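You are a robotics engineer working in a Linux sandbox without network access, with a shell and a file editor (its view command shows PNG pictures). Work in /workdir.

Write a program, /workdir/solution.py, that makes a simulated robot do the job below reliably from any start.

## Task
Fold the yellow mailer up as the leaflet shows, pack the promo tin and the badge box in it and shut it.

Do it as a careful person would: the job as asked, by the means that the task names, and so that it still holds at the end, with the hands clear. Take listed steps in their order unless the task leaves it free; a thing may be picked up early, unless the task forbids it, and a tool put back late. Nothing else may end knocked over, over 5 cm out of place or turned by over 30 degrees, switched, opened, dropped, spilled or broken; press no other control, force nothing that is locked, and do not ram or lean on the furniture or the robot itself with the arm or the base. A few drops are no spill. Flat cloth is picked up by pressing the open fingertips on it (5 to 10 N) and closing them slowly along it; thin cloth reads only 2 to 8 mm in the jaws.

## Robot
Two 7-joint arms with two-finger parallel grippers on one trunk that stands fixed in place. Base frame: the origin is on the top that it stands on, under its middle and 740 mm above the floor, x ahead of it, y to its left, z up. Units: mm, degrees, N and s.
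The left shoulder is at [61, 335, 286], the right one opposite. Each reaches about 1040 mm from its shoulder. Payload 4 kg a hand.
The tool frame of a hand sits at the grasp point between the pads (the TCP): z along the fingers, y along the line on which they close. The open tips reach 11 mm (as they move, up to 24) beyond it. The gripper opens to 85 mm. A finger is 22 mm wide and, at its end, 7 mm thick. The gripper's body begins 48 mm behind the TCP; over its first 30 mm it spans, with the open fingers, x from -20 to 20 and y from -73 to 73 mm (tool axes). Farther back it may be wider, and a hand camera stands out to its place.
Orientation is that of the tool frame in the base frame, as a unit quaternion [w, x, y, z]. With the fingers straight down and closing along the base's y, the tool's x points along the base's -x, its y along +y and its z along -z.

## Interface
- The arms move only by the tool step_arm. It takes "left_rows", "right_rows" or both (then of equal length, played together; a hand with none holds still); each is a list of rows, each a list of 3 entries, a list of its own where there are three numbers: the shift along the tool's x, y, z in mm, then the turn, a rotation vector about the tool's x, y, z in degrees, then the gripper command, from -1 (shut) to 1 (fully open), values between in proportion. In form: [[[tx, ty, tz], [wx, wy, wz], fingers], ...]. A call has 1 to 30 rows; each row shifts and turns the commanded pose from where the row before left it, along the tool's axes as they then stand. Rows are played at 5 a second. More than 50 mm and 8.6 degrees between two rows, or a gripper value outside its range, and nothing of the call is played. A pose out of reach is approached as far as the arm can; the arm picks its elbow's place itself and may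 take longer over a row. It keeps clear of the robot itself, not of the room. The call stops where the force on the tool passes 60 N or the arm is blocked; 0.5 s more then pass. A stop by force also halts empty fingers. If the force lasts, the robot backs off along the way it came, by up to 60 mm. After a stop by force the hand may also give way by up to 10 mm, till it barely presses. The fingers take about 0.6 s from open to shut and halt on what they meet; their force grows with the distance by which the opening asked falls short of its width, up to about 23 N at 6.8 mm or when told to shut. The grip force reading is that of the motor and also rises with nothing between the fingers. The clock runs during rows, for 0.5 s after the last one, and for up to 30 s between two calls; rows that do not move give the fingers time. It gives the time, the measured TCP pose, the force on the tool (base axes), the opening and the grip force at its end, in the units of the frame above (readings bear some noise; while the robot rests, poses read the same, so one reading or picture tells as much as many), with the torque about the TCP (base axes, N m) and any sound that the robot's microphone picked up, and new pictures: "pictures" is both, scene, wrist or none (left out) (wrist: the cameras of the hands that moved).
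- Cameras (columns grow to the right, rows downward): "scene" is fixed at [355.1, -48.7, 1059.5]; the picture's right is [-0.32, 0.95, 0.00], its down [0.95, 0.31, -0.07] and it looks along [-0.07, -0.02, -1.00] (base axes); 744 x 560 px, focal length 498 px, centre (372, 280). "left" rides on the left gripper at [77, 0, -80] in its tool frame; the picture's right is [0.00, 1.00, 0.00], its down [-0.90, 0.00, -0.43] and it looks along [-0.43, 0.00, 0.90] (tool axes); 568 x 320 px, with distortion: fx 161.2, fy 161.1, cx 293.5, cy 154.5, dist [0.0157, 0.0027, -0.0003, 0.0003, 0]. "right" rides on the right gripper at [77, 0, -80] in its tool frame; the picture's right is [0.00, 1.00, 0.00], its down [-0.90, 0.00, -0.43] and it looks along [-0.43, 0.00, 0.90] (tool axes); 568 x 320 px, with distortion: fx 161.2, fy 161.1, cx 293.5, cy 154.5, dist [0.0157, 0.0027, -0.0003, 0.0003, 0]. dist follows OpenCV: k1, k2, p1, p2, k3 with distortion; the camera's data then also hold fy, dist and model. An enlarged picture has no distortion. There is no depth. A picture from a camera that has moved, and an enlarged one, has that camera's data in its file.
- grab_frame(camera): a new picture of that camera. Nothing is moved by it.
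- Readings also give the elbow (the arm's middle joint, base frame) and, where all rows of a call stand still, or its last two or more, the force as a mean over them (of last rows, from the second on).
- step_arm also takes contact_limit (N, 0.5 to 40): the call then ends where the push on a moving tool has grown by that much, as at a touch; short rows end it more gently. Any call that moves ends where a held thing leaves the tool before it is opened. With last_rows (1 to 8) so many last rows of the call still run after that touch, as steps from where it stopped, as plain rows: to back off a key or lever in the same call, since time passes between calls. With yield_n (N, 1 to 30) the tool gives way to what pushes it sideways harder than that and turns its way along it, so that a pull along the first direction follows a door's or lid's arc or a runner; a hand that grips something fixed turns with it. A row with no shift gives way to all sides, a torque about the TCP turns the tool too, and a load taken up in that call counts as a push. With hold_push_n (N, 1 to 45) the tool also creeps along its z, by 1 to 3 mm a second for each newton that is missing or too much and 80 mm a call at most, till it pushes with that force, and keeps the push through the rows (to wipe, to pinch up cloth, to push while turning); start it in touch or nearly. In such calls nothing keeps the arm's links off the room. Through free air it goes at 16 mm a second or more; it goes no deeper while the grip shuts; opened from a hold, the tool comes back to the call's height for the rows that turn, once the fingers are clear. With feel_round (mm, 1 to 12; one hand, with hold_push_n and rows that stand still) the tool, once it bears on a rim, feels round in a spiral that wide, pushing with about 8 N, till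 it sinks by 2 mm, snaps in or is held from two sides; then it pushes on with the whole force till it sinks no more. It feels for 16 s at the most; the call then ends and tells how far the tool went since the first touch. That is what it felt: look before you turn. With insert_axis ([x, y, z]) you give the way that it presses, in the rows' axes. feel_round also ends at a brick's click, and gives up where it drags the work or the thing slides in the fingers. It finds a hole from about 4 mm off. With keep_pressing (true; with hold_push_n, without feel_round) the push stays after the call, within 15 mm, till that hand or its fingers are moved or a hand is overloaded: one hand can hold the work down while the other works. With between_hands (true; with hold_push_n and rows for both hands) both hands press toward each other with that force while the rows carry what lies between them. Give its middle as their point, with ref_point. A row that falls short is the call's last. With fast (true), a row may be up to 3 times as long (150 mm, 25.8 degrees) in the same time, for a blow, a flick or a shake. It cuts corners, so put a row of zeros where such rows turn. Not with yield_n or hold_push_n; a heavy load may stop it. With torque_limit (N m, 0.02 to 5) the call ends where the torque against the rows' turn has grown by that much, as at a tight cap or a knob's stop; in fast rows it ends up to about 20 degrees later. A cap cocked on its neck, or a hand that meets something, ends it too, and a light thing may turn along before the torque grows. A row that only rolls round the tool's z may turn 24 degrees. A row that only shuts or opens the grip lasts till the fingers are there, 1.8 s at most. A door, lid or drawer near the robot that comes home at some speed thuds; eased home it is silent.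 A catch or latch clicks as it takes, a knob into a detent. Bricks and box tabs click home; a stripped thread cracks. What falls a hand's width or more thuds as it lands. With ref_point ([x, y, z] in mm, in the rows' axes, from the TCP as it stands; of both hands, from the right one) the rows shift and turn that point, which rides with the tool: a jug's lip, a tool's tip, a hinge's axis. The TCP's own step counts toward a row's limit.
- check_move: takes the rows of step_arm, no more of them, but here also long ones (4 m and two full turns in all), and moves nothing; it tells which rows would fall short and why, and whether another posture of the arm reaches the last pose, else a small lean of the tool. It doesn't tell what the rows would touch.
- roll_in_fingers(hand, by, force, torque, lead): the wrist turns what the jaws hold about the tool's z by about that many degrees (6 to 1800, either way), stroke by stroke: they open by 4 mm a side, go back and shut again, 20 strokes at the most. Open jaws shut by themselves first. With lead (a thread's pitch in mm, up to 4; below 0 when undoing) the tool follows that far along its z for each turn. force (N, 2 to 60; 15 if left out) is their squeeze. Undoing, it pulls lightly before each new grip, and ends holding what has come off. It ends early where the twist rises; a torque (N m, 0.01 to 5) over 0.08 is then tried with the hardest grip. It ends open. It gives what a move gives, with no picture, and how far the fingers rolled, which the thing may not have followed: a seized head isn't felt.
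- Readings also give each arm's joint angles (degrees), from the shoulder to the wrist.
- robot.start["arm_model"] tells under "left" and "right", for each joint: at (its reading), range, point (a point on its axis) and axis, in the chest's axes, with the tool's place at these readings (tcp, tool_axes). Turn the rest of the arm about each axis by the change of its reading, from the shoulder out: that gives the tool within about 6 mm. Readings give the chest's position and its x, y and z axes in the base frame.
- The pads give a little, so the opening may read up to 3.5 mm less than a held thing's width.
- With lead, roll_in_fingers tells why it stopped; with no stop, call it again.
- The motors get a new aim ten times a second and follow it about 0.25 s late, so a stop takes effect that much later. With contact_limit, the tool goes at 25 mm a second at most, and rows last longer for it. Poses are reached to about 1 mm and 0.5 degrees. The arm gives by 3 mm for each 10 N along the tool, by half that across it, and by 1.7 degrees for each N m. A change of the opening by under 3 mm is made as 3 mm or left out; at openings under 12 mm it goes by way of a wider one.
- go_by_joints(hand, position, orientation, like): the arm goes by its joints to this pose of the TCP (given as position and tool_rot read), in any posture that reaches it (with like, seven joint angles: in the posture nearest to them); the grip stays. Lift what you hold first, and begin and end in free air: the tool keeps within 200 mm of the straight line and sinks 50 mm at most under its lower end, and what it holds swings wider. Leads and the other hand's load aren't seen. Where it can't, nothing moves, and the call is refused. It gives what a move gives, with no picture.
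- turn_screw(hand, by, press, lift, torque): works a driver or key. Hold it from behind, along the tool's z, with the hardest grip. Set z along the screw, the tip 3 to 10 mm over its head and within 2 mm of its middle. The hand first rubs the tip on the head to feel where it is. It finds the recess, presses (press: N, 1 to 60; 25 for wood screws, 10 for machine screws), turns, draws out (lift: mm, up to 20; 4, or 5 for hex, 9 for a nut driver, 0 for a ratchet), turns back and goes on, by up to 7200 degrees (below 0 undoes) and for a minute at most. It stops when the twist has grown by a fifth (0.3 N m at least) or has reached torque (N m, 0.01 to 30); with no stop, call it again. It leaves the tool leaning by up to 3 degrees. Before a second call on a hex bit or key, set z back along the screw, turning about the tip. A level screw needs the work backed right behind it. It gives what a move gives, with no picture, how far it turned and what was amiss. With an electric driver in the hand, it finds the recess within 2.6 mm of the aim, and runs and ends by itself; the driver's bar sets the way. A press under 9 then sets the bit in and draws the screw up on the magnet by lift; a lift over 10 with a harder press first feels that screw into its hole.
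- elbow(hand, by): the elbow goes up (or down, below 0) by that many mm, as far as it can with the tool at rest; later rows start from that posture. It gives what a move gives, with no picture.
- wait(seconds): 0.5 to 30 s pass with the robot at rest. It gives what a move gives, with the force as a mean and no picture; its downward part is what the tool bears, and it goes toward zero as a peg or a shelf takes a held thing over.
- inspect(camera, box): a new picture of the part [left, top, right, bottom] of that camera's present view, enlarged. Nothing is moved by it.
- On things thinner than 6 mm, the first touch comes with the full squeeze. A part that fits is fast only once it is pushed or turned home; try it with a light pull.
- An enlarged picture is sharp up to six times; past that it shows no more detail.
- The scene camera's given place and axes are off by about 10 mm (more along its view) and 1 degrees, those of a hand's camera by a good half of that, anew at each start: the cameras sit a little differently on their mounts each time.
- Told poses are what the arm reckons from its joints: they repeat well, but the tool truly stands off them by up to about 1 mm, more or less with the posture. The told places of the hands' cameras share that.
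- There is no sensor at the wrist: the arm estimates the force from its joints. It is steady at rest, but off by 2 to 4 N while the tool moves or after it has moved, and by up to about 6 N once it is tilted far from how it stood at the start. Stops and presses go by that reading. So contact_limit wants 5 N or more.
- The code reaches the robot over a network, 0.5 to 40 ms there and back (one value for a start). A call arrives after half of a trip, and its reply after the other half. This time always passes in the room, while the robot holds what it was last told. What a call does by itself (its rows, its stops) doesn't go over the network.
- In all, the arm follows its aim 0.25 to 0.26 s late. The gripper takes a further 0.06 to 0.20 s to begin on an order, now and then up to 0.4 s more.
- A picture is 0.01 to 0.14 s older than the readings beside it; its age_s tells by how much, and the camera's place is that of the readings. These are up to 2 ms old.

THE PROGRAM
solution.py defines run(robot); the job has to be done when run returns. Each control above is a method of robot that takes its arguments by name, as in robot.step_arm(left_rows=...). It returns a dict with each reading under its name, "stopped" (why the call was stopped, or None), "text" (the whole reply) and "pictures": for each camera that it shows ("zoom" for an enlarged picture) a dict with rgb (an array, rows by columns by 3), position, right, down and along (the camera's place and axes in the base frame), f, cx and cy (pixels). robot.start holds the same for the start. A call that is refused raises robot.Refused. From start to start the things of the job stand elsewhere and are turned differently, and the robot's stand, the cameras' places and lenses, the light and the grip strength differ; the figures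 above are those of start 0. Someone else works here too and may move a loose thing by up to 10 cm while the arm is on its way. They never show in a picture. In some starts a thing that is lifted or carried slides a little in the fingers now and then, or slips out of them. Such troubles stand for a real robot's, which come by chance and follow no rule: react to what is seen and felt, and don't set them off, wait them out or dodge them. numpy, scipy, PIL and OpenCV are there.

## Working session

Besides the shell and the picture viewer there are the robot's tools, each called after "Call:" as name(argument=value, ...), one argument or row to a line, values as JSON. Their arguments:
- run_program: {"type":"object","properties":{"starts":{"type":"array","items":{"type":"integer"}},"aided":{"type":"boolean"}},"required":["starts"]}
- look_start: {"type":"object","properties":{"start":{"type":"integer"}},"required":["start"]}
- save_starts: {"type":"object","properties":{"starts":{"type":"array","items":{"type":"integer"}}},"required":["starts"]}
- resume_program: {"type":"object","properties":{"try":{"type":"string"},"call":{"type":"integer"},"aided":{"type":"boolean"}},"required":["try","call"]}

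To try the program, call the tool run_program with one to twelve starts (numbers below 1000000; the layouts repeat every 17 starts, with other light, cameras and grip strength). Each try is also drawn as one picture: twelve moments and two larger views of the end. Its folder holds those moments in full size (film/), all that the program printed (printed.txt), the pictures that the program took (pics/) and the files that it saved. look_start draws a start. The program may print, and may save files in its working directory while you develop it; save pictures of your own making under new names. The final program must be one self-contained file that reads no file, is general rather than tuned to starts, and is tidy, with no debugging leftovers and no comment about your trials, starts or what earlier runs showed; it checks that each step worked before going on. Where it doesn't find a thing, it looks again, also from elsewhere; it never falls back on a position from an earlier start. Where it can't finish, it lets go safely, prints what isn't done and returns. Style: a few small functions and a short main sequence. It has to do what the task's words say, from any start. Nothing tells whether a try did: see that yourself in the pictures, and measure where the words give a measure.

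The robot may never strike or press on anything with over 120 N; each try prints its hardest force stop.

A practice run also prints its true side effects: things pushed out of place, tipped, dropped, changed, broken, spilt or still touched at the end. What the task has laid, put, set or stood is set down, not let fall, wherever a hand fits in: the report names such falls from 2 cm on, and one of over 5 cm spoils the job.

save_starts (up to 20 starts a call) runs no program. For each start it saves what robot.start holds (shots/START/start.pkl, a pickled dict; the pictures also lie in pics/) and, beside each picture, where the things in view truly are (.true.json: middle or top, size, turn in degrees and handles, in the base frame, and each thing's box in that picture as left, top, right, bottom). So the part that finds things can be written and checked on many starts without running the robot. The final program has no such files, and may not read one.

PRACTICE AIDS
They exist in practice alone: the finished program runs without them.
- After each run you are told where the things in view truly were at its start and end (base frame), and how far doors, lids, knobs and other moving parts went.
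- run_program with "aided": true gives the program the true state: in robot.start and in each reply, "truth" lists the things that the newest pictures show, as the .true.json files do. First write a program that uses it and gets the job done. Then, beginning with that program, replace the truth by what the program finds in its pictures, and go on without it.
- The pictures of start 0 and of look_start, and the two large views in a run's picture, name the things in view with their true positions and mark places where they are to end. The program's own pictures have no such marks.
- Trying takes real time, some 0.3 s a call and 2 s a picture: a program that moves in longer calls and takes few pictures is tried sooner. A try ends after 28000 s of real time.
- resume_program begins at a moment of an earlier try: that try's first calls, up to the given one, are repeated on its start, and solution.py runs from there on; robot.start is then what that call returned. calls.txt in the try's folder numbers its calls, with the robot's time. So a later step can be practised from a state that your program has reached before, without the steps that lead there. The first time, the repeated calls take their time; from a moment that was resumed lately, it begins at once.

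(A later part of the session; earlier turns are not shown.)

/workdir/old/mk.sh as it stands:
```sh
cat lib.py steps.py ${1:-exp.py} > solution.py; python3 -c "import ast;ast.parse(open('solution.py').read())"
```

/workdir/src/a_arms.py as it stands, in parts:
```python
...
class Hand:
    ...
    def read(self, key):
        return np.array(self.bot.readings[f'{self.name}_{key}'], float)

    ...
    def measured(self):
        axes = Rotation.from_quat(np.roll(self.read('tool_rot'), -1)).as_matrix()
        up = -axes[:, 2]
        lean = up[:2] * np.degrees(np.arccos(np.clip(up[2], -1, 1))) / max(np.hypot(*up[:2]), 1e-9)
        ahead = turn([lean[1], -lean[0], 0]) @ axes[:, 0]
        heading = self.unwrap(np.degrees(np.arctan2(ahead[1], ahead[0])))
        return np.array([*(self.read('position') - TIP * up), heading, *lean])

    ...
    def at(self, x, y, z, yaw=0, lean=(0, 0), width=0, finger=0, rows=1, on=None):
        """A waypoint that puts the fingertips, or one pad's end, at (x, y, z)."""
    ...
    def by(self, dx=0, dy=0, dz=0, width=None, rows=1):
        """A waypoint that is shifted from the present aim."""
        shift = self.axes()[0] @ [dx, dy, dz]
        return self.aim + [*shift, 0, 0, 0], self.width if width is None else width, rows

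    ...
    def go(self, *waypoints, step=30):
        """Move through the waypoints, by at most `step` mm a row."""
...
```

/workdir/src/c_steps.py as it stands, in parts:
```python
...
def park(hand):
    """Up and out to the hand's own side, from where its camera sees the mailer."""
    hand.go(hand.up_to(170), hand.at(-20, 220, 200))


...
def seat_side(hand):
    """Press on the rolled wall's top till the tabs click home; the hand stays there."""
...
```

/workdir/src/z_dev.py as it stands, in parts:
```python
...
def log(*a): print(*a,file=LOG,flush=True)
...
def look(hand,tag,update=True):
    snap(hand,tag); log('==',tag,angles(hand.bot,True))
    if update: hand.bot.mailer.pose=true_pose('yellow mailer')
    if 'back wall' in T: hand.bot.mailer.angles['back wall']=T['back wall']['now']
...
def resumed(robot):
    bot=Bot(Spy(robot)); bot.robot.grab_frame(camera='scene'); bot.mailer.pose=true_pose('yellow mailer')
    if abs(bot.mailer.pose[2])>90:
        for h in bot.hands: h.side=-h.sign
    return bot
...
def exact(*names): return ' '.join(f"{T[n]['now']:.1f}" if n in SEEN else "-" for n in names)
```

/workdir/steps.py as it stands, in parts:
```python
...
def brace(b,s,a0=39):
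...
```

```bash
cd /workdir && cat src/z_dev.py src/chain.py src/full.py src/exp.py mk.sh last.sh ex.sh sheet.py geo.py
```

```text
# ---- dev
import sys,pickle,json
LOG=open('log.txt','w'); T={}; SEEN=set(); SHOTS=[]
def log(*a): print(*a,file=LOG,flush=True)
def note(r):
    if 'truth' not in r: return
    SEEN.clear()
    for t in r.get('truth',[]):
        n=t['name'].replace('yellow mailer ',''); T[n]=t; SEEN.add(n)
fv=lambda v:'['+' '.join(f'{x:.1f}' for x in v)+']'
SHOWN={}
def angles(bot,everything=False):
    ab=lambda n:''.join(w[0] for w in n.split()) if ' ' in n else n
    o=[]
    for n in sorted(SEEN):
        if 'now' in T[n] and (abs(T[n]['now']-SHOWN.get(n,0))>2.5 or everything and abs(T[n]['now'])>2): SHOWN[n]=T[n]['now']; o.append(f"{ab(n)}={T[n]['now']:.0f}")
    if 'yellow mailer' in SEEN:
        m=T['yellow mailer']; A,c=frame(bot.mailer.pose); d=A.T@(np.array(m['centre'])-c); da=(m['yaw']-90-bot.mailer.pose[2]+90)%180-90
        if np.hypot(*d[:2])>1.5 or abs(da)>1 or m['tilt']: o.append(f"M[{d[0]:.0f},{d[1]:.0f},{d[2]:.0f}|{da:.0f}|{m['tilt']}]")
    return ' '.join(o)
def caller():
    f=sys._getframe(2); names=[]
    while f.f_code.co_name in('play','go','bear','press','wrapped','catch_edge','<lambda>'): names.append(f.f_code.co_name); f=f.f_back
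    return f"{f.f_code.co_name}+{f.f_lineno-f.f_code.co_firstlineno}",names
def line(tag,h,extra=''):
    bot=h.bot; A,c=h.axes(); o=bot.other(h); fo=o.axes()[0].T@o.read('wrist_force')
    log(f"#{CALLS[0]}",tag,f"{h.name[0].upper()}{fv(A.T@(h.measured()[:3]-c))} F{fv(A.T@h.read('wrist_force'))}"+(f" w{h.read('width')}" if h.read('width')>.5 else ''),f"({fo[2]:.0f})" if np.linalg.norm(fo)>5 else '',extra,angles(bot))
CALLS=[0]
class Spy:
    def __init__(s,r): s.r=r; s.start=r.start; s.Refused=r.Refused; note(r.start)
    def __getattr__(s,n):
        def f(**k):
            r=getattr(s.r,n)(**k); CALLS[0]+=1; note(r)
            extra=[l for l in r['text'].split('\n') if l.strip() and not l.startswith(('stops so far','t:','left_','right_','chest','truth','stopped in')) and 'joints allow' not in l and 'picture' not in l]
            if n in('step_arm','go_by_joints') and (extra or r['stopped']): log('   !',(r['stopped'] or '')[:120],' | '.join(extra)[:300])
            return r
        return f
def wrap(name):
    orig=getattr(Hand,name)
    def wrapped(h,*a,**k):
        tag,via=caller()
        try: r=orig(h,*a,**k)
        except Trouble as e:
            if 'bear' not in via: line(tag,h,'TROUBLE')
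            raise
        if 'bear' not in via: line(tag,h,'' if name=='go' else f'bear {r}')
        return r
    setattr(Hand,name,wrapped)
wrap('go'); wrap('bear')
def snap(hand,tag):
    bot=hand.bot; p=bot.robot.grab_frame(camera=hand.name)['pictures'][hand.name]
    q=bot.robot.grab_frame(camera='scene')['pictures']['scene']
    pack=lambda p:{**p,'rgb':cv2.imencode('.png',p['rgb'])[1].tobytes()}
    SHOTS.append(dict(tag=tag,hand=hand.name,pic=pack(p),scene=pack(q),truth=dict(T),seen=set(SEEN),stances=[h.measured() for h in bot.hands],call=CALLS[0]))
    pickle.dump(SHOTS,open('shots.pkl','wb'))
def true_pose(name): return np.array([*T[name]['centre'][:2],T[name]['yaw']-90.])
def look(hand,tag,update=True):
    snap(hand,tag); log('==',tag,angles(hand.bot,True))
    if update: hand.bot.mailer.pose=true_pose('yellow mailer')
    if 'back wall' in T: hand.bot.mailer.angles['back wall']=T['back wall']['now']
def look_at(hand,item):
    snap(hand,item.name); item.pose=true_pose(item.name); log('==',item.name,item.pose)
EDGE={(261,-49):430,(256,-76):405,(219,-54):388,(228,-77):411,(285,-117):420,(248,-22):395,(228,-3):370,(266,-89):412,(293,-102):405,(297,-85):425,(258,-135):433,(212,-87):355,(269,-74):418,(236,-40):424,(249,-79):430,(190,-41):390,(259,-62):425}
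def resumed(robot):
    bot=Bot(Spy(robot)); bot.robot.grab_frame(camera='scene'); bot.mailer.pose=true_pose('yellow mailer')
    if abs(bot.mailer.pose[2])>90:
        for h in bot.hands: h.side=-h.sign
    return bot
def zoom(bot,P,half=62,cam='scene'):
    p=bot.robot.grab_frame(camera=cam)['pictures'][cam]; A,c=frame(bot.mailer.pose); d=c+A@P-p['position']; z=d@p['along']
    u,v=p['cx']+p['f']*(d@p['right'])/z,p['cy']+p['f']*(d@p['down'])/z; h,w=p['rgb'].shape[:2]
    u=min(max(u,half),w-half); hh=half*h/w; v=min(max(v,hh),h-hh)
    bot.robot.inspect(camera=cam,box=[int(u-half),int(v-hh),int(u+half),int(v+hh)])
def exact(*names): return ' '.join(f"{T[n]['now']:.1f}" if n in SEEN else "-" for n in names)
def fold_all(bot,items):
    left,right=bot.hands; m=bot.mailer
    for h in bot.hands: h.home()
    snap(left,'home'); snap(right,'home'); m.pose=true_pose('yellow mailer')
    edge=EDGE[min(EDGE,key=lambda k:np.hypot(*(m.pose[:2]-k)))]
    for h in bot.hands:
        for yaw in (90,0,-90):
            h.go(h.at(-35,0,230,on=(m.pose[0]-20,m.pose[1],yaw*h.sign))); snap(h,'survey')
        h.go(h.at(400,300*h.sign,250,on=(0,0,0)))
    look(right,'start')
    for it in items: it.pose=true_pose(it.name)
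    sense=1 if m.pose[2]>0 else -1
    holder,worker=bot.hands[::sense]
    hold_floor(holder,-30,15,(0,5),42,170); fold_front_wall(worker,0); look(worker,'front')
    holder.go(holder.up_to(200),holder.at(330,330*holder.sign,250,-150*holder.sign,on=(0,0,0)))
    route=plan_turn(m.pose,sense,min(325,edge-88),items); log('route',route[[0,8,17,26,-1]].round().tolist())
    drag(worker,route)
    for h in bot.hands: h.side=-h.sign
    park(worker); look(worker,'turned'); park(holder); look(holder,'turned')
    A,B=right,left
    hold_floor(B,33,70,(15,0),30); fold_back_wall(A,0); look(A,'back')
    for end in (-1,1): fold_ear(A,end); look(A,'ear')
    hold_floor(A); park(B)
    for end in (-1,1): fold_ear(B,end); look(B,'ear')
    raise_side(B,0); look(B,'side'); hold_floor(B); park(A); raise_side(A,0); look(A,'side')
    brace_walls(A,B); look(A,'braced'); roll_side(A); seat_side(A); log('clicks',bot.clicks); park(B); look(B,'locked'); roll_side(B); seat_side(B); log('clicks',bot.clicks)
    park(A); look(A,'tray'); park(B); look(B,'tray')
def pack_all(bot,items):
    for it in items:
        it.pose=true_pose(it.name); h,heading,lean=pick(bot,it); put_in(h,it,heading,lean); look(h,'packed')
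        A,c=frame(bot.mailer.pose); log('item',A.T@(np.array(T[it.name]['centre'])-c),(T[it.name]['yaw']-90-bot.mailer.pose[2]+90)%180-90)
def shut_all(bot):
    B,A=bot.hands
    for h in bot.hands: park(h)
    hold_middle(B); fold_tuck(A); look(A,'tuck'); fold_wing(A); look(A,'wing'); A.go(A.at(70,230,150,0,(15,10))); leave_middle(B); hold_middle(A); fold_wing(B); look(B,'wing'); hold_rim(B); leave_middle(A); lower_lid(A)
    B.go(B.by(dz=15),step=3); B.go(B.by(dz=30,dy=80)); park(A); look(A,'shut'); park(B); look(B,'shut')
def run(robot):
    bot=Bot(Spy(robot)); items=[Item('promo tin',(96,46,19)),Item('badge box',(64,50,20))]
    try: fold_all(bot,items); pack_all(bot,items); shut_all(bot)
    except Trouble as e: log('TROUBLE',e); print(e)
def run(robot):
    bot=resumed(robot); B,hand=bot.hands; B.width=18
    def push(y, z, lean): return hand.at(8, y, z, 0, (3, lean))
    def hook(y, z, width, lean, rows=2): return hand.at(8, y, z, 0, (3, lean), width, 1, rows)
    ex=lambda:log('      ',exact('right outer wall','right wall top','right inner wall','front wall','back wall'))
    hand.go(push(215, 170, 28), push(200, 58, 28), push(165, 58, 28))
    hand.go(*[push(*point) for point in ((137, 77, 20), (112, 85, 12), (89, 82, 5),(82,79,0),(78,74,0),(76,68,0),(76,63,0),(76,59,0))], step=6); ex()
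    zoom(bot,np.array([57,88,65]),47,'right'); zoom(bot,np.array([-57,88,65]),47,'right')
    for k in range(7): B.go(B.by(dz=.8,rows=2)); ex()
    hand.go(push(76,56,0)); ex()
    zoom(bot,np.array([57,88,65]),47,'right'); zoom(bot,np.array([-57,88,65]),47,'right')
cat src/a_arms.py src/b_see.py src/c_steps.py src/z_dev.py src/chain.py ${1:-src/exp.py} > solution.py; python3 -c "import ast;ast.parse(open('solution.py').read())"
cat $(ls -d runs/* | tail -1)/log.txt | cut -c1-${1:-220}
sh last.sh ${1:-150} | awk '/^  +[-0-9]/{printf "%s",$0;next}{printf "\n%s",$0}'; echo
import sys,glob
from PIL import Image,ImageDraw
# usage: sheet.py run-glob pattern [cols] [width] [slice]
run=sorted(glob.glob('runs/'+sys.argv[1]))[-1]
fs=sorted(f for p in sys.argv[2].split(',') for f in glob.glob(run+'/'+p))
cols=int(sys.argv[3]) if len(sys.argv)>3 else 3; w=int(sys.argv[4]) if len(sys.argv)>4 else 560
if len(sys.argv)>5: fs=eval('fs['+sys.argv[5]+']')
ims=[Image.open(f).convert('RGB') for f in fs]; ims=[i.resize((w,int(w*i.size[1]/i.size[0])),Image.LANCZOS) for i in ims]
h=max(i.size[1] for i in ims)
S=Image.new('RGB',(w*min(cols,len(ims)),h*((len(ims)+cols-1)//cols)))
for k,i in enumerate(ims):
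    ImageDraw.Draw(i).text((3,3),fs[k].split('/')[-1],fill=(0,255,0)); S.paste(i,(k%cols*w,k//cols*h))
S.save('pics/s.png'); print(run,len(ims),S.size)
import json,pickle,numpy as np,collections
from PIL import Image
import cv2
D=collections.defaultdict(list)
def truth(i):
    T={}
    for c in ['scene','left','right']:
        for t in json.load(open(f'shots/{i}/pics/000_{c}.true.json'))['things']: T[t['name']]=t
    return T
def frame(T):
    m=T['yellow mailer']; a=np.radians(m['yaw']-90)
    if 'yellow mailer left inner wall' in T and 'yellow mailer right inner wall' in T:
        d=np.array(T['yellow mailer right inner wall']['centre'])-T['yellow mailer left inner wall']['centre']
        a=np.arctan2(d[1],d[0])-np.pi/2
    R=np.array([[np.cos(a),-np.sin(a),0],[np.sin(a),np.cos(a),0],[0,0,1]])
    return R,np.array(m['centre'][:2]+[0.])
if __name__=='__main__':
  for i in range(17):
    T=truth(i); R,c=frame(T)
    for n,t in T.items():
        if 'mailer' in n:
            for k in ('centre','pivot','top'):
                if k in t: D[n,k].append(R.T@(np.array(t[k])-c))
            if 'handles' in t: D[n,'handle'].append(R.T@(np.array(t['handles'][0])-c))
            if 'axis' in t: D[n,'axis'].append(R.T@np.array(t['axis']))
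  for k in sorted(D): print(k[0][14:],k[1],np.mean(D[k],0).round(1),len(D[k]))
```

```bash
cd /workdir && sed -n '/== side/,$p' runs/035_start3/log.txt | tail -50 | cut -c1-170; echo ----; cat runs/038_start3/log.txt | cut -c1-170; echo ---; cat runs/032_start3/log.txt | cut -c1-170 | head -60
```

```text
== side bw=38 fw=50 lbe=83 lfe=87 liw=20 rbe=83 rfe=88
#123 hold_floor+1 L[0.6 61.4 7.4] F[-0.8 -0.7 0.5] (26)  
#126 hold_floor+2 L[0.4 61.1 2.8] F[-0.8 3.1 27.9] (26) bear True 
#127 park+2 R[-18.7 219.9 198.0] F[-0.5 -0.4 -1.9] (28)  
#128 raise_side+3 R[1.3 216.1 2.6] F[-0.5 -0.4 0.0] w30.0 (28)  
#130 raise_side+3 R[1.0 216.3 2.4] F[0.3 -0.1 5.2] w30.0 (28) bear True 
#136 raise_side+3 R[0.7 206.9 2.0] F[0.7 7.3 4.7] w31.6 (28) bear True 
#137 raise_side+4 R[0.6 179.3 58.6] F[2.7 10.4 8.1] w31.6 (28)  riw=51 rwt=7
#138 raise_side+5 R[0.7 249.5 6.1] F[-0.4 0.3 -1.4] (28)  riw=21 rwt=-0
#139 raise_side+10 R[1.5 186.2 53.2] F[-0.8 2.0 -4.2] (28)  riw=36 row=19 rwt=8
#140 raise_side+11 R[1.4 46.1 87.7] F[-0.2 2.1 0.0] (27)  rbe=107 rfe=110 riw=40 row=103
#141 raise_side+12 R[1.1 166.7 75.6] F[-0.6 -0.6 -1.1] (28)  rbe=83 rfe=88 riw=22 row=49 rwt=1
#142 raise_side+13 R[-18.3 218.8 197.6] F[-0.0 -1.0 -1.4] (28)  
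== side bw=39 fw=50 lbe=83 lfe=87 liw=20 low=49 lwt=3 rbe=83 rfe=88 riw=22
#146 brace_walls+4 R[81.1 49.1 23.9] F[0.3 0.6 -0.3] w64.0 (28)  
#147 brace_walls+5 R[62.0 51.2 30.9] F[7.6 3.5 6.9] w8.2 (27)  fw=80 M[-3,0,2|2|0]
#148 brace_walls+12 L[0.9 63.0 129.7] F[-0.2 -0.3 -0.5] (8)  fw=90
#150 brace_walls+13 L[-63.1 92.8 72.6] F[-0.0 1.2 0.7] w17.9 (7)  
#154 brace_walls+15 L[-64.3 92.1 66.4] F[0.5 1.8 11.9] w18.7 (5) bear True bw=36
#155 brace_walls+17 L[-7.5 89.0 54.1] F[-0.8 0.6 4.3] w17.9 (7)  bw=88 lbe=86
#156 brace_walls+19 L[-3.2 88.3 51.8] F[-1.4 1.5 10.2] w17.6 (7)  bw=91 rbe=88
#159 brace_walls+20 L[-4.3 87.6 50.6] F[-1.2 2.1 21.5] w18.7 (5) bear True 
#160 brace_walls+21 R[60.1 49.5 168.6] F[0.4 0.1 -1.9] w24.2 (19)  low=43 lid=-5
#162 park+2 R[-18.5 220.3 197.1] F[0.8 -0.7 -0.4] (16)  fw=92
== braced bw=92 fw=92 lbe=88 lfe=88 liw=20 low=43 lwt=3 lid=-4 riw=22
#165 roll_side+7 R[9.5 165.1 55.9] F[-0.5 2.0 -1.4] (16)  
#166 roll_side+8 R[9.0 68.2 58.2] F[0.7 -1.4 8.6] (16)  riw=58 row=90 rwt=66
#167 roll_side+10 R[9.5 208.2 60.5] F[-1.2 0.1 0.1] w71.0 (12)  rlw=-3 row=84 rwt=36
#169 roll_side+11 R[10.5 89.4 12.2] F[-0.8 -4.1 -2.1] w9.4 (13)  riw=113 row=90 rwt=67 M[0,0,3|0|1]
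#170 roll_side+15 R[10.3 89.5 11.6] F[-1.7 -3.3 -1.5] w9.4 (13)  M[0,0,2|0|1]
#171 roll_side+16 R[9.9 89.8 4.9] F[2.7 0.6 26.4] w9.4 (12)  
#172 seat_side+4 R[8.1 90.7 70.6] F[-0.2 3.4 1.2] w9.0 (10)  riw=133 rwt=28 M[-1,5,6|0|3]
#178 seat_side+6 R[8.2 91.8 60.7] F[1.1 3.8 12.2] w9.4 (10) bear True rwt=33 M[-1,2,2|0|0]
#180 seat_side+6 R[8.2 91.7 60.5] F[2.4 5.4 21.9] w9.4 (10) bear True riw=130 M[-1,2,2|0|0]
#187 seat_side+6 R[7.4 91.6 36.3] F[-0.4 4.4 23.5] w9.4 (10) bear False riw=120 rwt=60 M[-1,2,2|0|0]
TROUBLE the right hand found nothing to press on
----
#2 run+5 R[8.9 164.4 58.5] F[0.3 1.3 -1.5] (16)  lbe=88 lfe=88 liw=20 low=43 lwt=3 rbe=88 rfe=88 riw=23 row=49
#3 run+6 R[8.2 75.0 64.6] F[-0.3 1.5 15.3] (15)  riw=46 row=90 rwt=67
       90.3 66.6 46.4 - -
#8 run+8 L[-3.1 87.4 47.7] F[-1.1 0.8 13.1] w19.5 (14)  
       90.2 67.9 47.0 - -
#9 run+8 L[-3.1 87.6 47.7] F[-1.5 0.3 10.6] w19.5 (13)  
       90.1 69.0 47.2 - -
#10 run+8 L[-3.0 88.0 47.8] F[-1.7 -0.1 7.9] w19.1 (13)  rwt=70
       89.9 70.0 47.2 - -
#11 run+8 L[-3.0 88.3 47.8] F[-2.3 0.9 6.7] w19.1 (12)  
       89.8 71.0 47.2 - -
#12 run+8 L[-2.5 88.3 48.0] F[-1.4 1.1 7.0] w19.1 (11)  
       89.6 72.4 47.2 - -
#13 run+8 L[-2.0 88.2 48.3] F[-1.0 0.6 4.8] w18.7 (6)  riw=40 rwt=84
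       89.3 84.3 39.7 - -
#14 run+8 L[-1.7 88.2 48.6] F[-1.0 0.6 4.8] w18.7 (6)  
       89.2 85.6 39.0 - -
#15 run+9 R[8.1 74.4 58.1] F[-0.4 -1.3 6.4]   rwt=91
       87.8 91.2 38.8 - -
---
over top t353 ([-3.0 -0.5 11.7]) R[5.3 88.0 66.8] F[-0.1 -0.9 7.3]  heard: click, click bw=90 lbe=92 lfe=92 liw=23 llw=-2 low=36 lid=-1 rfe=90 riw=98 rlw=-1 row=90 rwt=81
seated t355 L[-6.4 -87.4 43.8] F[-2.8 -0.6 11.8] R[5.3 87.2 66.3] F[0.7 -0.6 18.2] bw=90 lbe=92 lfe=92 liw=23 llw=-2 low=36 lid=-1 rfe=90 riw=98 rlw=-1 row=90 rwt=82 M[0,
seated t359 L[-6.4 -87.4 43.7] F[-2.8 -0.5 11.8] R[5.1 86.8 65.1] F[1.4 0.8 30.3] bw=90 lbe=92 lfe=92 liw=23 llw=-2 low=36 lid=-1 rfe=90 riw=86 rlw=-1 row=90 rwt=94 M[0,0
seated t361 L[-6.4 -87.4 43.7] F[-2.8 -0.5 11.6] R[5.0 86.6 65.0] F[1.7 1.7 45.0] bw=90 lbe=92 lfe=92 liw=23 llw=-2 low=36 lid=-1 rfe=90 riw=86 rlw=-1 row=90 rwt=94 M[0,0
free t372 L[-0.5 -231.1 165.4] F[-0.2 0.2 0.7] R[5.1 86.8 65.0] F[1.4 1.7 45.1] bw=89 fw=91 lfe=87 liw=23 llw=-2 lid=-1 rfe=90 riw=86 rlw=-1 row=90 rwt=94 tf=1 M[0,0,2|0|
to side t375 L[9.1 -167.2 54.0] F[-1.0 -2.0 1.1] ([1.6 1.7 45.1])   lbe=84 lfe=87 liw=36 llw=-2 low=33 lwt=6 lid=-1 rfe=90 riw=86 rlw=-1 row=90 rwt=94 M[0,0,2|0|0]
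break t380 L[9.9 -69.5 53.8] F[0.3 -0.7 5.2] ([1.6 1.6 45.0])   fw=91 lbe=89 lfe=89 liw=44 llw=-2 low=88 lwt=88 rfe=90 riw=86 rlw=-1 row=90 rwt=94 M[0,0,2|0|0]
back t383 L[9.9 -181.6 85.2] F[-1.0 -0.3 -0.6] ([1.4 1.5 44.7])   bw=89 fw=91 liw=25 llw=-2 low=49 lwt=43 lid=-1 rfe=90 riw=86 rlw=-1 row=90 rwt=94 M[0,0,2|0|0]
to side t385 L[9.0 -210.0 57.9] F[-0.9 0.8 1.0] w70.6 ([1.5 1.7 45.3])   bw=89 fw=91 lfe=87 liw=25 low=49 lwt=43 lid=-1 rfe=90 riw=86 rlw=-1 row=90 rwt=94 M[0,0,2|0|0]
roll t395 L[10.6 -89.9 9.8] F[-1.4 4.5 1.0] w9.4 ([1.6 1.4 44.5])   bw=89 fw=91 lbe=90 lfe=90 liw=108 low=90 lwt=72 rfe=90 riw=86 rlw=-1 row=90 rwt=94 M[0,0,2|0|0]
pinch t397 L[10.6 -89.9 9.7] F[-1.3 2.8 2.9] w9.4 ([1.4 1.5 44.9])   bw=89 fw=91 lbe=90 lfe=90 liw=108 low=90 lwt=72 rfe=90 riw=86 rlw=-1 row=90 rwt=94 M[0,0,2|0|0]
slide t399 L[10.2 -90.1 3.4] F[2.7 -4.5 30.6] w9.4 ([1.5 1.2 44.7])  heard: click, click bw=89 fw=91 lbe=90 lfe=90 liw=100 low=90 lwt=80 rfe=90 riw=86 rlw=-1 row=90 rwt=9
over top t404 L[8.3 -91.2 67.6] F[-0.9 -0.8 2.6] ([1.2 1.4 44.7])   lbe=90 lfe=90 liw=99 llw=-1 low=90 lwt=80 lid=-1 rfe=90 riw=86 rlw=-1 row=90 rwt=94 M[-1,0,2|0|0]
seated t407 L[8.1 -90.1 66.6] F[-0.3 -1.4 13.2] R[4.9 86.6 65.0] F[1.2 1.3 44.6] lbe=90 lfe=90 liw=99 llw=-1 low=90 lwt=80 lid=-1 rfe=90 riw=86 rlw=-1 row=90 rwt=94 M[-1,
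seated t411 L[8.3 -89.6 65.8] F[0.2 -2.2 24.1] R[4.9 86.6 65.0] F[1.0 1.3 44.5] lbe=90 lfe=90 liw=92 llw=-1 low=90 lwt=88 lid=-1 rfe=90 riw=86 rlw=-1 row=90 rwt=94 M[-1,0
seated t415 L[8.1 -89.6 65.3] F[1.7 -3.5 39.2] R[4.9 86.6 65.0] F[1.0 1.4 44.5] lbe=90 lfe=90 liw=87 llw=-1 low=90 lwt=94 lid=-1 rfe=90 riw=86 rlw=-1 row=90 rwt=94 M[-1,0
end t420 L[-0.2 -228.7 165.3] F[-0.8 0.6 -0.4] R[-1.7 232.6 162.8] F[-0.5 -1.3 -0.7] lbe=90 lfe=90 liw=87 llw=-1 low=90 lwt=93 rfe=90 riw=86 rlw=-1 row=90 rwt=93 tf=1 M[0
```

```bash
cd /workdir && cat > src/exp.py <<'EOF'
def ease(brace):
    height=brace.measured()[2]; aim=brace.by()
    while brace.measured()[2]<height+1.6: brace.go(brace.by(dz=1.5,rows=2))
    return aim
def run(robot):
    bot=resumed(robot); B,hand=bot.hands; B.width=18
    def push(y, z, lean): return hand.at(8, y, z, 0, (3, lean))
    def hook(y, z, width, lean, rows=2): return hand.at(8, y, z, 0, (3, lean), width, 1, rows)
    ex=lambda:log('      ',exact('right outer wall','right wall top','right inner wall','front wall','back wall'))
    hand.go(push(215, 170, 28), push(200, 58, 28), push(165, 58, 28))
    for p in ((137, 77, 20), (112, 85, 12), (89, 82, 5),(82,79,0)): hand.go(push(*p), step=6); ex()
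    aim=ease(B); ex()
    for p in ((78,74,0),(76,68,0),(76,63,0),(75,59,0)): hand.go(push(*p), step=6); ex()
    hand.go(push(76, 75, 0)); ex(); B.go(aim,step=2); ex()
    hand.go(push(90, 90, 5), push(130, 95, 15), push(180, 90, 20), hook(178, 82, 70, 20, 4), step=12); ex()
    for p in ((150, 88, 70, 20), (120, 98, 70, 14), (90, 100, 70, 8), (62, 93, 70, 3), (46, 80, 70, 0), (39, 64, 70, 0)): hand.go(hook(*p),step=6); ex()
    ease(B); ex()
    for p in ((39, 50, 62, 0), (42, 38, 54, 0), (47, 26, 48, 0),(57,18,38,0),(65,16,30,0),(74,16,21,0),(80,16,15,0),(85,16,10,0)): hand.go(hook(*p),step=6); ex()
    hand.go(hand.at(8, 89.7, 16, 0, (3, 0), rows=6)); ex()
    for k in range(4): hand.go(hand.by(dz=-4.5), step=2); ex()
    seat_side(hand); ex()
EOF
sh mk.sh
```

```text
(no output)
```

Call:
resume_program(
  try="035_start3",
  call=164,
  aided=true,
)

```text
start 3: the program ran to its end; ended at 382 s after 56 calls; force stops 0; side effects: mailer left back ear is still touched; mailer right roll is still touched; picture: runs/039_start3/film.png
truly, at the start (base frame, mm): yellow mailer middle [228.0, -77.0, 2.0], turned 103.0 degrees; promo tin middle [152.0, 239.0, 10.0], turned -137.0 degrees; yellow mailer inside top [224.0, -78.0, 3.0], turned 103.0 degrees; badge box middle [205.0, -372.0, 10.0], turned -47.0 degrees; yellow mailer right front ear middle [288.0, 57.0, 2.0], turned to -0.0 degrees (shut 90.0, open 0.0); yellow mailer front wall middle [316.0, -56.0, 2.0], turned to 0.0 degrees (shut 90.0, open 0.0); yellow mailer left front ear middle [342.0, -169.0, 2.0], turned to -0.0 degrees (shut 90.0, open 0.0); yellow mailer right outer wall middle [199.0, 45.0, 2.0], turned to -0.0 degrees (shut 90.0, open 0.0); yellow mailer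 right wall top middle [191.0, 79.0, 2.0], turned to 0.0 degrees (shut 90.0, open 0.0); yellow mailer right inner wall middle [183.0, 112.0, 2.0], turned to 0.0 degrees (shut 90.0, open 0.0); yellow mailer left inner wall middle [273.0, -266.0, 2.0], turned to 0.0 degrees (shut 90.0, open 0.0); yellow mailer left outer wall middle [257.0, -198.0, 2.0], turned to -0.0 degrees (shut 90.0, open 0.0); yellow mailer left wall top middle [265.0, -232.0, 2.0], turned to 0.0 degrees (shut 90.0, open 0.0); yellow mailer right back ear middle [114.0, 15.0, 2.0], turned to 0.0 degrees (shut 90.0, open 0.0); yellow mailer back wall middle [140.0, -98.0, 2.0], turned to -0.0 degrees (shut 90.0, open 0.0)
truly, at the end (base frame, mm): yellow mailer middle [336.0, -25.0, 2.0], turned -88.0 degrees; promo tin middle [152.0, 239.0, 10.0], turned -137.0 degrees; yellow mailer inside top [340.0, -25.0, 3.0], turned -88.0 degrees; badge box middle [205.0, -372.0, 10.0], turned -47.0 degrees; yellow mailer right wall top middle [339.0, -114.0, 64.0], turned to 94.1 degrees (shut 90.0, open 0.0); yellow mailer left back ear middle [368.0, 70.0, 34.0], turned to 81.6 degrees (shut 90.0, open 0.0); yellow mailer left wall top middle [331.0, 117.0, 47.0], turned to 2.5 degrees (shut 90.0, open 0.0); yellow mailer right inner wall middle [339.0, -111.0, 33.0], turned to 86.3 degrees (shut 90.0, open 0.0); yellow mailer right outer wall middle [339.0, -118.0, 33.0], turned to 90.4 degrees (shut 90.0, open 0.0); yellow mailer left front ear middle [298.0, 67.0, 33.0], turned to 84.4 degrees (shut 90.0, open 0.0); yellow mailer left outer wall middle [332.0, 92.0, 23.0], turned to 43.0 degrees (shut 90.0, open 0.0); yellow mailer left inner wall middle [330.0, 132.0, 77.0], turned to 19.4 degrees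 (shut 90.0, open 0.0); yellow mailer right front ear middle [304.0, -116.0, 33.0], turned to 90.0 degrees (shut 90.0, open 0.0); yellow mailer right back ear middle [374.0, -113.0, 34.0], turned to 90.0 degrees (shut 90.0, open 0.0); yellow mailer left lid wing middle [401.0, 83.0, 122.0], turned to -1.4 degrees (shut 90.0, open 0.0); yellow mailer right lid wing middle [408.0, -128.0, 122.0], turned to -1.4 degrees (shut 90.0, open 0.0)
truly, parts that move: yellow mailer right front ear turns from 90 (shut) to 0 (open) degrees: -0 at the start, -0 to 90.6 on the way, 90 at the end; yellow mailer front wall turns from 90 (shut) to 0 (open) degrees: 0 at the start, 0 to 92.3 on the way, 83.1 at the end; yellow mailer left front ear turns from 90 (shut) to 0 (open) degrees: -0 at the start, -0 to 102.6 on the way, 84.4 at the end; yellow mailer right outer wall turns from 90 (shut) to 0 (open) degrees: -0 at the start, -0 to 90.4 on the way, 90.4 at the end; yellow mailer right wall top turns from 90 (shut) to 0 (open) degrees: 0 at the start, 0 to 98.9 on the way, 94.1 at the end; yellow mailer right inner wall turns from 90 (shut) to 0 (open) degrees: 0 at the start, 0 to 110.4 on the way, 86.3 at the end; yellow mailer left inner wall turns from 90 (shut) to 0 (open) degrees: 0 at the start, 0 to 19.7 on the way, 19.4 at the end; yellow mailer left outer wall turns from 90 (shut) to 0 (open) degrees: -0 at the start, -0 to 43.4 on the way, 43 at the end
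```

```bash
cd /workdir && sh ex.sh 130
```

```text
#2 run+5 R[8.6 164.3 58.3] F[0.2 1.1 -1.5] (16)  lbe=88 lfe=88 liw=20 low=43 lwt=3 rbe=88 rfe=88 riw=23 row=49
#3 run+6 R[8.3 136.7 77.4] F[-0.9 2.1 -1.7] (16)  row=64       64.0 1.9 23.5 - -
#4 run+6 R[8.5 112.2 85.2] F[0.5 1.5 -1.6] (16)  row=77       77.4 2.5 25.3 - -
#5 run+6 R[8.3 89.8 82.0] F[-1.2 2.7 -0.3] (15)  riw=33 rlw=-5 row=90 rwt=7       90.0 6.7 33.2 - -
#6 run+6 R[8.7 84.4 79.4] F[0.1 5.6 1.3] (15)  riw=42 rwt=13       90.4 12.9 42.4 - -
#7 ease+2 L[-3.3 88.0 47.7] F[-2.2 0.4 10.4] w19.1 (2)  
#8 ease+2 L[-3.3 88.3 47.7] F[-2.2 0.2 8.0] w19.1   
#9 ease+2 L[-2.8 88.6 47.8] F[-2.6 0.8 6.9] w19.1   
#10 ease+2 L[-2.5 89.1 48.6] F[-2.4 0.7 4.9] w18.7   
#11 ease+2 L[-2.0 89.3 49.1] F[-2.4 0.7 3.4] w18.3   rlw=-1
#12 ease+2 L[-1.8 89.1 50.6] F[-1.5 1.3 3.7] w17.2          90.4 13.3 43.1 - -
#13 run+8 R[8.8 79.1 74.9] F[1.2 4.8 4.6]   riw=46 rwt=29       90.4 29.4 45.5 - -
#14 run+8 R[8.4 76.1 69.8] F[0.5 2.0 5.9]   rwt=50       90.4 50.3 43.2 - -
#15 run+8 R[8.4 75.2 65.1] F[0.2 0.9 7.4] (5)  riw=38 rwt=73       90.4 73.0 37.6 - -
#16 run+8 R[8.5 73.4 61.4] F[0.7 0.1 6.2] (5)  rwt=86       90.4 85.7 36.2 - -
#17 run+9 R[9.2 76.2 74.9] F[-1.1 -0.1 -1.1] (6)  riw=27 row=86 rwt=54       85.6 54.1 27.0 - -
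#18 run+9 L[-3.5 88.1 47.5] F[-1.2 0.6 16.2] w19.5          85.4 54.1 27.0 - -
#19 run+10 R[9.1 208.7 63.3] F[0.5 -0.4 -0.3] w71.0 (16)  bw=92 fw=92 lid=-4 riw=23 row=49 rwt=42       49.4 41.5 22.6 92.3 92.1
#20 run+11 R[8.4 180.7 68.7] F[-1.3 1.1 -1.4] w71.0 (17)         49.4 41.5 22.6 92.3 92.2
#21 run+11 R[8.2 151.8 82.3] F[-0.2 1.3 -2.2] w71.0 (16)         50.9 41.8 22.6 - -
#22 run+11 R[8.5 123.9 87.5] F[-0.5 1.6 -0.8] w71.0 (16)  row=64 rwt=46       64.3 46.5 23.3 - -
#23 run+11 R[7.9 96.2 83.0] F[0.6 0.6 0.0] w71.0 (16)  riw=27 row=75 rwt=53       74.8 52.9 26.7 - -
#24 run+11 R[8.6 80.7 71.9] F[0.4 -0.5 0.5] w71.0 (16)  riw=32 rwt=62       77.1 61.6 31.6 - -
#25 run+11 R[8.5 74.0 56.2] F[0.4 1.4 1.2] w71.0 (17)  riw=36 row=79 rwt=69       79.1 68.8 36.4 - -
#26 ease+2 L[-3.2 88.3 47.4] F[-1.5 0.1 14.8] w19.1   
#27 ease+2 L[-3.2 88.3 47.4] F[-1.7 -0.2 12.2] w19.1   
#28 ease+2 L[-2.6 88.9 47.7] F[-1.7 1.8 8.3] w18.7   
#29 ease+2 L[-3.1 89.2 48.3] F[-1.5 0.8 6.3] w18.7   
#30 ease+2 L[-2.7 89.3 49.5] F[-0.5 1.7 5.3] w17.6          79.1 69.0 36.5 - -
#31 run+13 R[7.8 73.2 47.0] F[0.5 7.1 10.2] w66.7 (5)  row=90 rwt=74       90.4 73.5 36.3 - -
#32 run+13 R[7.2 71.6 36.3] F[-1.5 4.0 7.1] w61.2 (5)  lbe=104 lfe=102 riw=44 rwt=93 M[-1,-15,2|-1|0]       90.4 92.7 43.5 - -
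#33 run+13 R[7.1 73.1 26.0] F[-1.8 4.5 6.3] w59.3 (9)  riw=56 rwt=99 M[0,-18,2|-1|0]       90.4 98.6 55.9 - -
#34 run+13 R[6.9 73.9 20.3] F[-2.5 -3.6 8.6] w60.1 (9)  riw=60 M[0,-18,2|-1|0]       90.4 98.9 60.1 - -
#35 run+13 R[6.9 75.9 19.6] F[-1.3 -7.7 8.9] w59.7 (9)  riw=63 M[0,-17,2|-1|0]       89.3 97.9 62.9 - -
   ! stopped in row 2 (right hand): the held thing left the tool; the commanded pose is now the measured one 
#37 run+13 R[7.7 84.0 16.7] F[-0.9 -4.5 6.7] w22.6   fw=84 lbe=85 lfe=86 riw=76 rwt=89       89.0 89.0 75.5 84.4 -
#38 run+13 R[8.0 86.2 16.9] F[-0.5 -4.2 6.4] w19.9   riw=86 rwt=82 M[1,2,2|0|0]       89.0 81.7 86.2 83.4 -
#39 run+13 R[7.9 90.2 17.0] F[-0.1 -2.4 5.9] w13.3   lbe=82 riw=105 rwt=70 M[1,2,2|0|0]       89.6 70.2 105.2 82.6 -
#40 run+14 R[7.8 91.7 16.4] F[0.6 -0.0 7.0] w9.4   riw=110 M[0,2,2|0|0]       90.0 69.6 110.4 82.7 -
#41 run+15 R[7.8 91.6 16.3] F[2.2 2.1 19.6] w9.4   M[0,2,2|0|0]       90.1 70.5 109.6 82.7 -
#42 run+15 R[7.5 91.7 13.3] F[2.1 2.4 22.4] w9.4   riw=108 M[0,2,2|0|0]       90.2 72.6 107.5 82.8 -
#43 run+15 R[7.0 91.6 8.4] F[-0.7 2.1 22.8] w9.4   rwt=75 M[0,2,2|0|0]       90.0 75.3 105.0 82.9 -
#44 run+15 R[7.1 91.6 4.6] F[-0.3 1.5 22.8] w9.4   riw=103 M[0,2,2|0|0]       90.0 77.5 102.8 83.1 -
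#45 seat_side+4 R[6.6 90.6 69.7] F[0.8 0.8 1.1]   M[1,3,2|0|0]
   !  heard: click, click
#49 seat_side+6 R[6.7 89.8 66.6] F[0.9 0.2 12.0]  bear True riw=99 rwt=80 M[1,3,2|0|0]
#52 seat_side+6 R[6.5 89.1 65.3] F[0.6 0.4 21.4]  bear True riw=88 rwt=92 M[0,3,2|0|0]
#56 seat_side+6 R[6.6 89.2 65.1] F[0.8 1.1 35.9]  bear True M[0,3,2|0|0]       90.4 94.1 86.3 - -
```

```bash
cd /workdir && python3 - <<'EOF'
s=open('src/exp.py').read()
s=s.replace("""    ease(B); ex()
    for p in ((39, 50""","""    for p in ((39, 50""").replace("""rows=6)); ex()
    for k""","""rows=6)); ex()
    ease(B); ex()
    for k""")
open('src/exp.py','w').write(s)
EOF
sh mk.sh
```

```text
(no output)
```

Call:
resume_program(
  try="035_start3",
  call=164,
  aided=true,
)

```text
start 3: the program ran to its end; ended at 378 s after 54 calls; force stops 0; side effects: mailer left front ear is still touched; mailer left back ear is still touched; mailer right roll is still touched; picture: runs/040_start3/film.png
truly, at the start (base frame, mm): yellow mailer middle [228.0, -77.0, 2.0], turned 103.0 degrees; promo tin middle [152.0, 239.0, 10.0], turned -137.0 degrees; yellow mailer inside top [224.0, -78.0, 3.0], turned 103.0 degrees; badge box middle [205.0, -372.0, 10.0], turned -47.0 degrees; yellow mailer right front ear middle [288.0, 57.0, 2.0], turned to -0.0 degrees (shut 90.0, open 0.0); yellow mailer front wall middle [316.0, -56.0, 2.0], turned to 0.0 degrees (shut 90.0, open 0.0); yellow mailer left front ear middle [342.0, -169.0, 2.0], turned to -0.0 degrees (shut 90.0, open 0.0); yellow mailer right outer wall middle [199.0, 45.0, 2.0], turned to -0.0 degrees (shut 90.0, open 0.0); yellow mailer right wall top middle [191.0, 79.0, 2.0], turned to 0.0 degrees (shut 90.0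, open 0.0); yellow mailer right inner wall middle [183.0, 112.0, 2.0], turned to 0.0 degrees (shut 90.0, open 0.0); yellow mailer left inner wall middle [273.0, -266.0, 2.0], turned to 0.0 degrees (shut 90.0, open 0.0); yellow mailer left outer wall middle [257.0, -198.0, 2.0], turned to -0.0 degrees (shut 90.0, open 0.0); yellow mailer left wall top middle [265.0, -232.0, 2.0], turned to 0.0 degrees (shut 90.0, open 0.0); yellow mailer right back ear middle [114.0, 15.0, 2.0], turned to 0.0 degrees (shut 90.0, open 0.0); yellow mailer back wall middle [140.0, -98.0, 2.0], turned to -0.0 degrees (shut 90.0, open 0.0)
truly, at the end (base frame, mm): yellow mailer middle [336.0, -23.0, 2.0], turned -88.0 degrees; promo tin middle [152.0, 239.0, 10.0], turned -137.0 degrees; yellow mailer inside top [340.0, -23.0, 3.0], turned -88.0 degrees; badge box middle [205.0, -372.0, 10.0], turned -47.0 degrees; yellow mailer right wall top middle [338.0, -112.0, 64.0], turned to 94.0 degrees (shut 90.0, open 0.0); yellow mailer left back ear middle [368.0, 68.0, 33.0], turned to 89.0 degrees (shut 90.0, open 0.0); yellow mailer left front ear middle [299.0, 66.0, 33.0], turned to 90.5 degrees (shut 90.0, open 0.0); yellow mailer left wall top middle [332.0, 119.0, 47.0], turned to 2.5 degrees (shut 90.0, open 0.0); yellow mailer left outer wall middle [332.0, 93.0, 23.0], turned to 43.1 degrees (shut 90.0, open 0.0); yellow mailer right outer wall middle [338.0, -116.0, 33.0], turned to 90.4 degrees (shut 90.0, open 0.0); yellow mailer right inner wall middle [338.0, -110.0, 33.0], turned to 86.4 degrees (shut 90.0, open 0.0); yellow mailer right front ear middle [304.0, -114.0, 33.0], turned to 90.0 degrees (shut 90.0, open 0.0); yellow mailer left inner wall middle [331.0, 134.0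, 78.0], turned to 19.5 degrees (shut 90.0, open 0.0); yellow mailer right back ear middle [373.0, -112.0, 33.0], turned to 90.0 degrees (shut 90.0, open 0.0); yellow mailer right lid wing middle [406.0, -127.0, 122.0], turned to -1.4 degrees (shut 90.0, open 0.0); yellow mailer left lid wing middle [400.0, 84.0, 122.0], turned to -1.4 degrees (shut 90.0, open 0.0)
truly, parts that move: yellow mailer right front ear turns from 90 (shut) to 0 (open) degrees: -0 at the start, -0 to 90.1 on the way, 90 at the end; yellow mailer front wall turns from 90 (shut) to 0 (open) degrees: 0 at the start, 0 to 92.3 on the way, 87.5 at the end; yellow mailer left front ear turns from 90 (shut) to 0 (open) degrees: -0 at the start, -0 to 106.4 on the way, 90.5 at the end; yellow mailer right outer wall turns from 90 (shut) to 0 (open) degrees: -0 at the start, -0 to 90.4 on the way, 90.4 at the end; yellow mailer right wall top turns from 90 (shut) to 0 (open) degrees: 0 at the start, 0 to 94 on the way, 94 at the end; yellow mailer right inner wall turns from 90 (shut) to 0 (open) degrees: 0 at the start, 0 to 110.6 on the way, 86.4 at the end; yellow mailer left inner wall turns from 90 (shut) to 0 (open) degrees: 0 at the start, 0 to 19.7 on the way, 19.5 at the end; yellow mailer left outer wall turns from 90 (shut) to 0 (open) degrees: -0 at the start, -0 to 43.2 on the way, 43.1 at the end
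```

```bash
cd /workdir && sh ex.sh 130 | tail -32
```

```text
#16 run+8 R[8.5 73.5 61.4] F[1.2 -0.2 5.8] (6)  riw=35 rwt=90 M[-0,-3,2|0|0]       89.2 89.9 35.0 - -
#17 run+9 R[8.8 75.8 74.2] F[-0.5 0.0 -1.0] (7)  riw=28 row=84 rwt=57 M[-0,-3,2|0|0]       83.5 56.9 27.7 - -
#18 run+9 L[-3.3 88.3 47.6] F[-0.6 0.9 16.4] w19.5   M[-0,-3,2|0|0]       82.7 56.6 27.6 - -
#19 run+10 R[8.7 208.5 63.6] F[0.8 -0.7 -0.1] w71.0 (16)  bw=92 fw=92 lid=-4 riw=23 row=49 rwt=44 M[-0,-3,2|0|0]       49.4 43.7 23.3 92.3 92.2
#20 run+11 R[7.9 180.5 68.5] F[-0.9 1.2 -1.0] w71.0 (16)  M[-0,-3,2|0|0]       49.4 43.7 23.3 92.3 92.2
#21 run+11 R[7.7 152.2 82.4] F[-0.3 1.0 -2.2] w71.0 (16)  M[-0,-3,2|0|0]       49.4 43.7 23.3 - -
#22 run+11 R[8.1 123.5 87.7] F[-0.4 1.6 -0.8] w71.0 (16)  row=62 rwt=49 M[-0,-3,2|0|0]       61.5 48.7 23.8 - -
#23 run+11 R[8.2 96.7 83.4] F[0.5 0.9 -0.3] w71.0 (15)  riw=26 row=73 rwt=54 M[-0,-3,2|0|0]       72.9 54.3 26.4 - -
#24 run+11 R[8.4 81.1 71.9] F[0.8 -0.0 0.8] w71.0 (16)  riw=31 row=76 rwt=63 M[-0,-3,2|0|0]       75.7 62.9 31.2 - -
#25 run+11 R[7.9 73.9 57.3] F[0.2 2.1 2.4] w71.4 (16)  riw=36 rwt=69 M[-0,-3,2|0|0]       77.8 68.7 36.1 - -
#26 run+12 R[8.6 73.3 52.4] F[2.7 7.1 22.1] w65.5 (16)  riw=41 rwt=72 M[-0,-3,2|0|0]       77.2 71.7 41.0 - -
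#27 run+12 R[8.4 73.0 36.4] F[0.3 6.7 6.8] w64.4 (15)  lbe=100 lfe=100 riw=68 row=90 rwt=66 M[1,-12,2|-1|0]       90.3 66.3 68.0 - -
#28 run+12 R[7.8 73.9 25.1] F[-1.4 6.3 5.5] w62.4 (14)  lbe=106 lfe=106 riw=86 M[0,-16,2|-1|0]       90.3 66.0 86.2 - -
#29 run+12 R[7.6 75.7 18.5] F[-2.5 -0.3 4.6] w62.0 (14)  riw=92 M[0,-16,2|-1|0]       90.2 66.9 92.0 - 91.3
   ! stopped in row 2 (right hand): the held thing left the tool; the commanded pose is now the measured one 
#31 run+12 R[7.4 79.8 15.2] F[0.6 -2.1 -1.3] w30.4   bw=89 riw=102 rwt=72 M[0,-15,2|0|0]       89.5 71.6 102.3 - 89.3
#32 run+12 R[7.9 83.0 15.5] F[-0.1 -4.7 -1.8] w21.8 (6)  fw=89 lbe=100 lfe=101 riw=105 M[1,-9,2|0|0]       89.6 70.1 105.3 89.3 -
#33 run+12 R[7.7 86.5 15.9] F[-0.3 -5.0 -0.7] w16.0 (6)  lbe=94 lfe=95 M[1,-3,2|0|0]       89.7 69.6 107.2 89.4 -
#34 run+12 R[7.5 89.3 16.0] F[-0.4 -4.6 -0.5] w11.3 (6)  lbe=90 lfe=91 riw=108       89.8 69.5 108.3 89.3 -
#35 run+13 R[7.9 90.4 15.8] F[0.3 -1.8 1.8] w9.4 (6)         90.0 69.5 110.5 89.4 -
#36 ease+2 L[-3.9 87.8 48.9] F[-1.1 1.5 3.9] w18.3   
#37 ease+2 L[-3.8 88.3 49.5] F[-1.6 1.0 2.5] w17.9   
#38 ease+2 L[-3.7 88.3 51.1] F[-1.5 1.2 3.0] w17.2          90.0 69.5 110.6 88.2 -
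#39 run+15 R[7.9 90.4 15.7] F[1.3 0.5 13.5] w9.4          90.0 69.6 110.5 87.5 -
#40 run+15 R[7.4 90.4 15.4] F[2.8 1.9 22.3] w9.4          90.0 71.7 108.4 87.5 -
#41 run+15 R[7.0 90.1 10.5] F[0.6 3.4 22.4] w9.4          90.0 73.6 106.6 87.5 -
#42 run+15 R[6.7 90.3 6.4] F[1.5 3.1 22.2] w9.4   riw=105 rwt=76       90.0 75.5 104.7 87.5 -
#43 seat_side+4 R[5.5 89.7 71.1] F[-0.5 -1.4 0.3] (5)  
   !  heard: click, click
#48 seat_side+6 R[5.6 89.0 67.0] F[-1.1 -0.4 11.3]  bear True riw=99 rwt=80
#51 seat_side+6 R[5.4 88.2 65.8] F[-0.3 0.1 21.1]  bear True riw=94 rwt=86
#54 seat_side+6 R[5.5 88.2 65.3] F[0.0 1.4 36.3]  bear True riw=86 rwt=94       90.4 94.0 86.4 - -
```

```bash
cd /workdir && cat > src/exp.py <<'EOF'
def ease(brace):
    height=brace.measured()[2]; aim=brace.by()
    brace.go(brace.by(dz=3,rows=2))
    while brace.measured()[2]<height+1.0: brace.go(brace.by(dz=1.2,rows=2))
    return aim
def roll2(hand,B,nm):
    def push(y, z, lean): return hand.at(8, y, z, 0, (3, lean))
    def hook(y, z, width, lean, rows=2): return hand.at(8, y, z, 0, (3, lean), width, 1, rows)
    ex=lambda:log('      ',exact(nm+' outer wall',nm+' wall top',nm+' inner wall'))
    hand.go(push(215, 170, 28), push(200, 58, 28), push(165, 58, 28))
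    hand.go(*[push(*p) for p in ((137, 77, 20), (112, 85, 12), (89, 82, 5),(82,79,0),(79,74,0),(77,69,0))], step=6); ex()
    if B: aim=ease(B); ex()
    hand.go(push(76,63,0),push(76,59,0), step=6); ex()
    hand.go(push(76, 75, 0)); ex()
    if B: B.go(aim,step=2); ex()
    hand.go(push(90, 90, 5), push(130, 95, 15), push(180, 90, 20), hook(178, 82, 70, 20, 4), step=12); ex()
    hand.go(*[hook(*p) for p in ((150,88,70,20), (120,98,70,16), (90,100,72,14), (62,93,74,14))],step=6); ex()
    for p in ((48,81,76,15), (43,69,76,15),(41,60,62,14),(41,48,57,8),(45,36,52,3),(51,25,46,0),(59,18,38,0),(66,16,30,0),(74,16,21,0),(80,16,15,0),(85,16,10,0)): hand.go(hook(*p),step=6); ex()
    hand.go(hand.at(8, 89.7, 16, 0, (3, 0), rows=6)); ex()
    if B: ease(B); ex()
    hand.go(hand.by(dz=-19), step=2); ex()
    seat_side(hand); ex()
def run(robot):
    bot=resumed(robot); B,hand=bot.hands; B.width=18
    roll2(hand,B,'right'); park(B); look(B,'locked'); roll2(B,None,'left')
EOF
sh mk.sh
```

```text
(no output)
```

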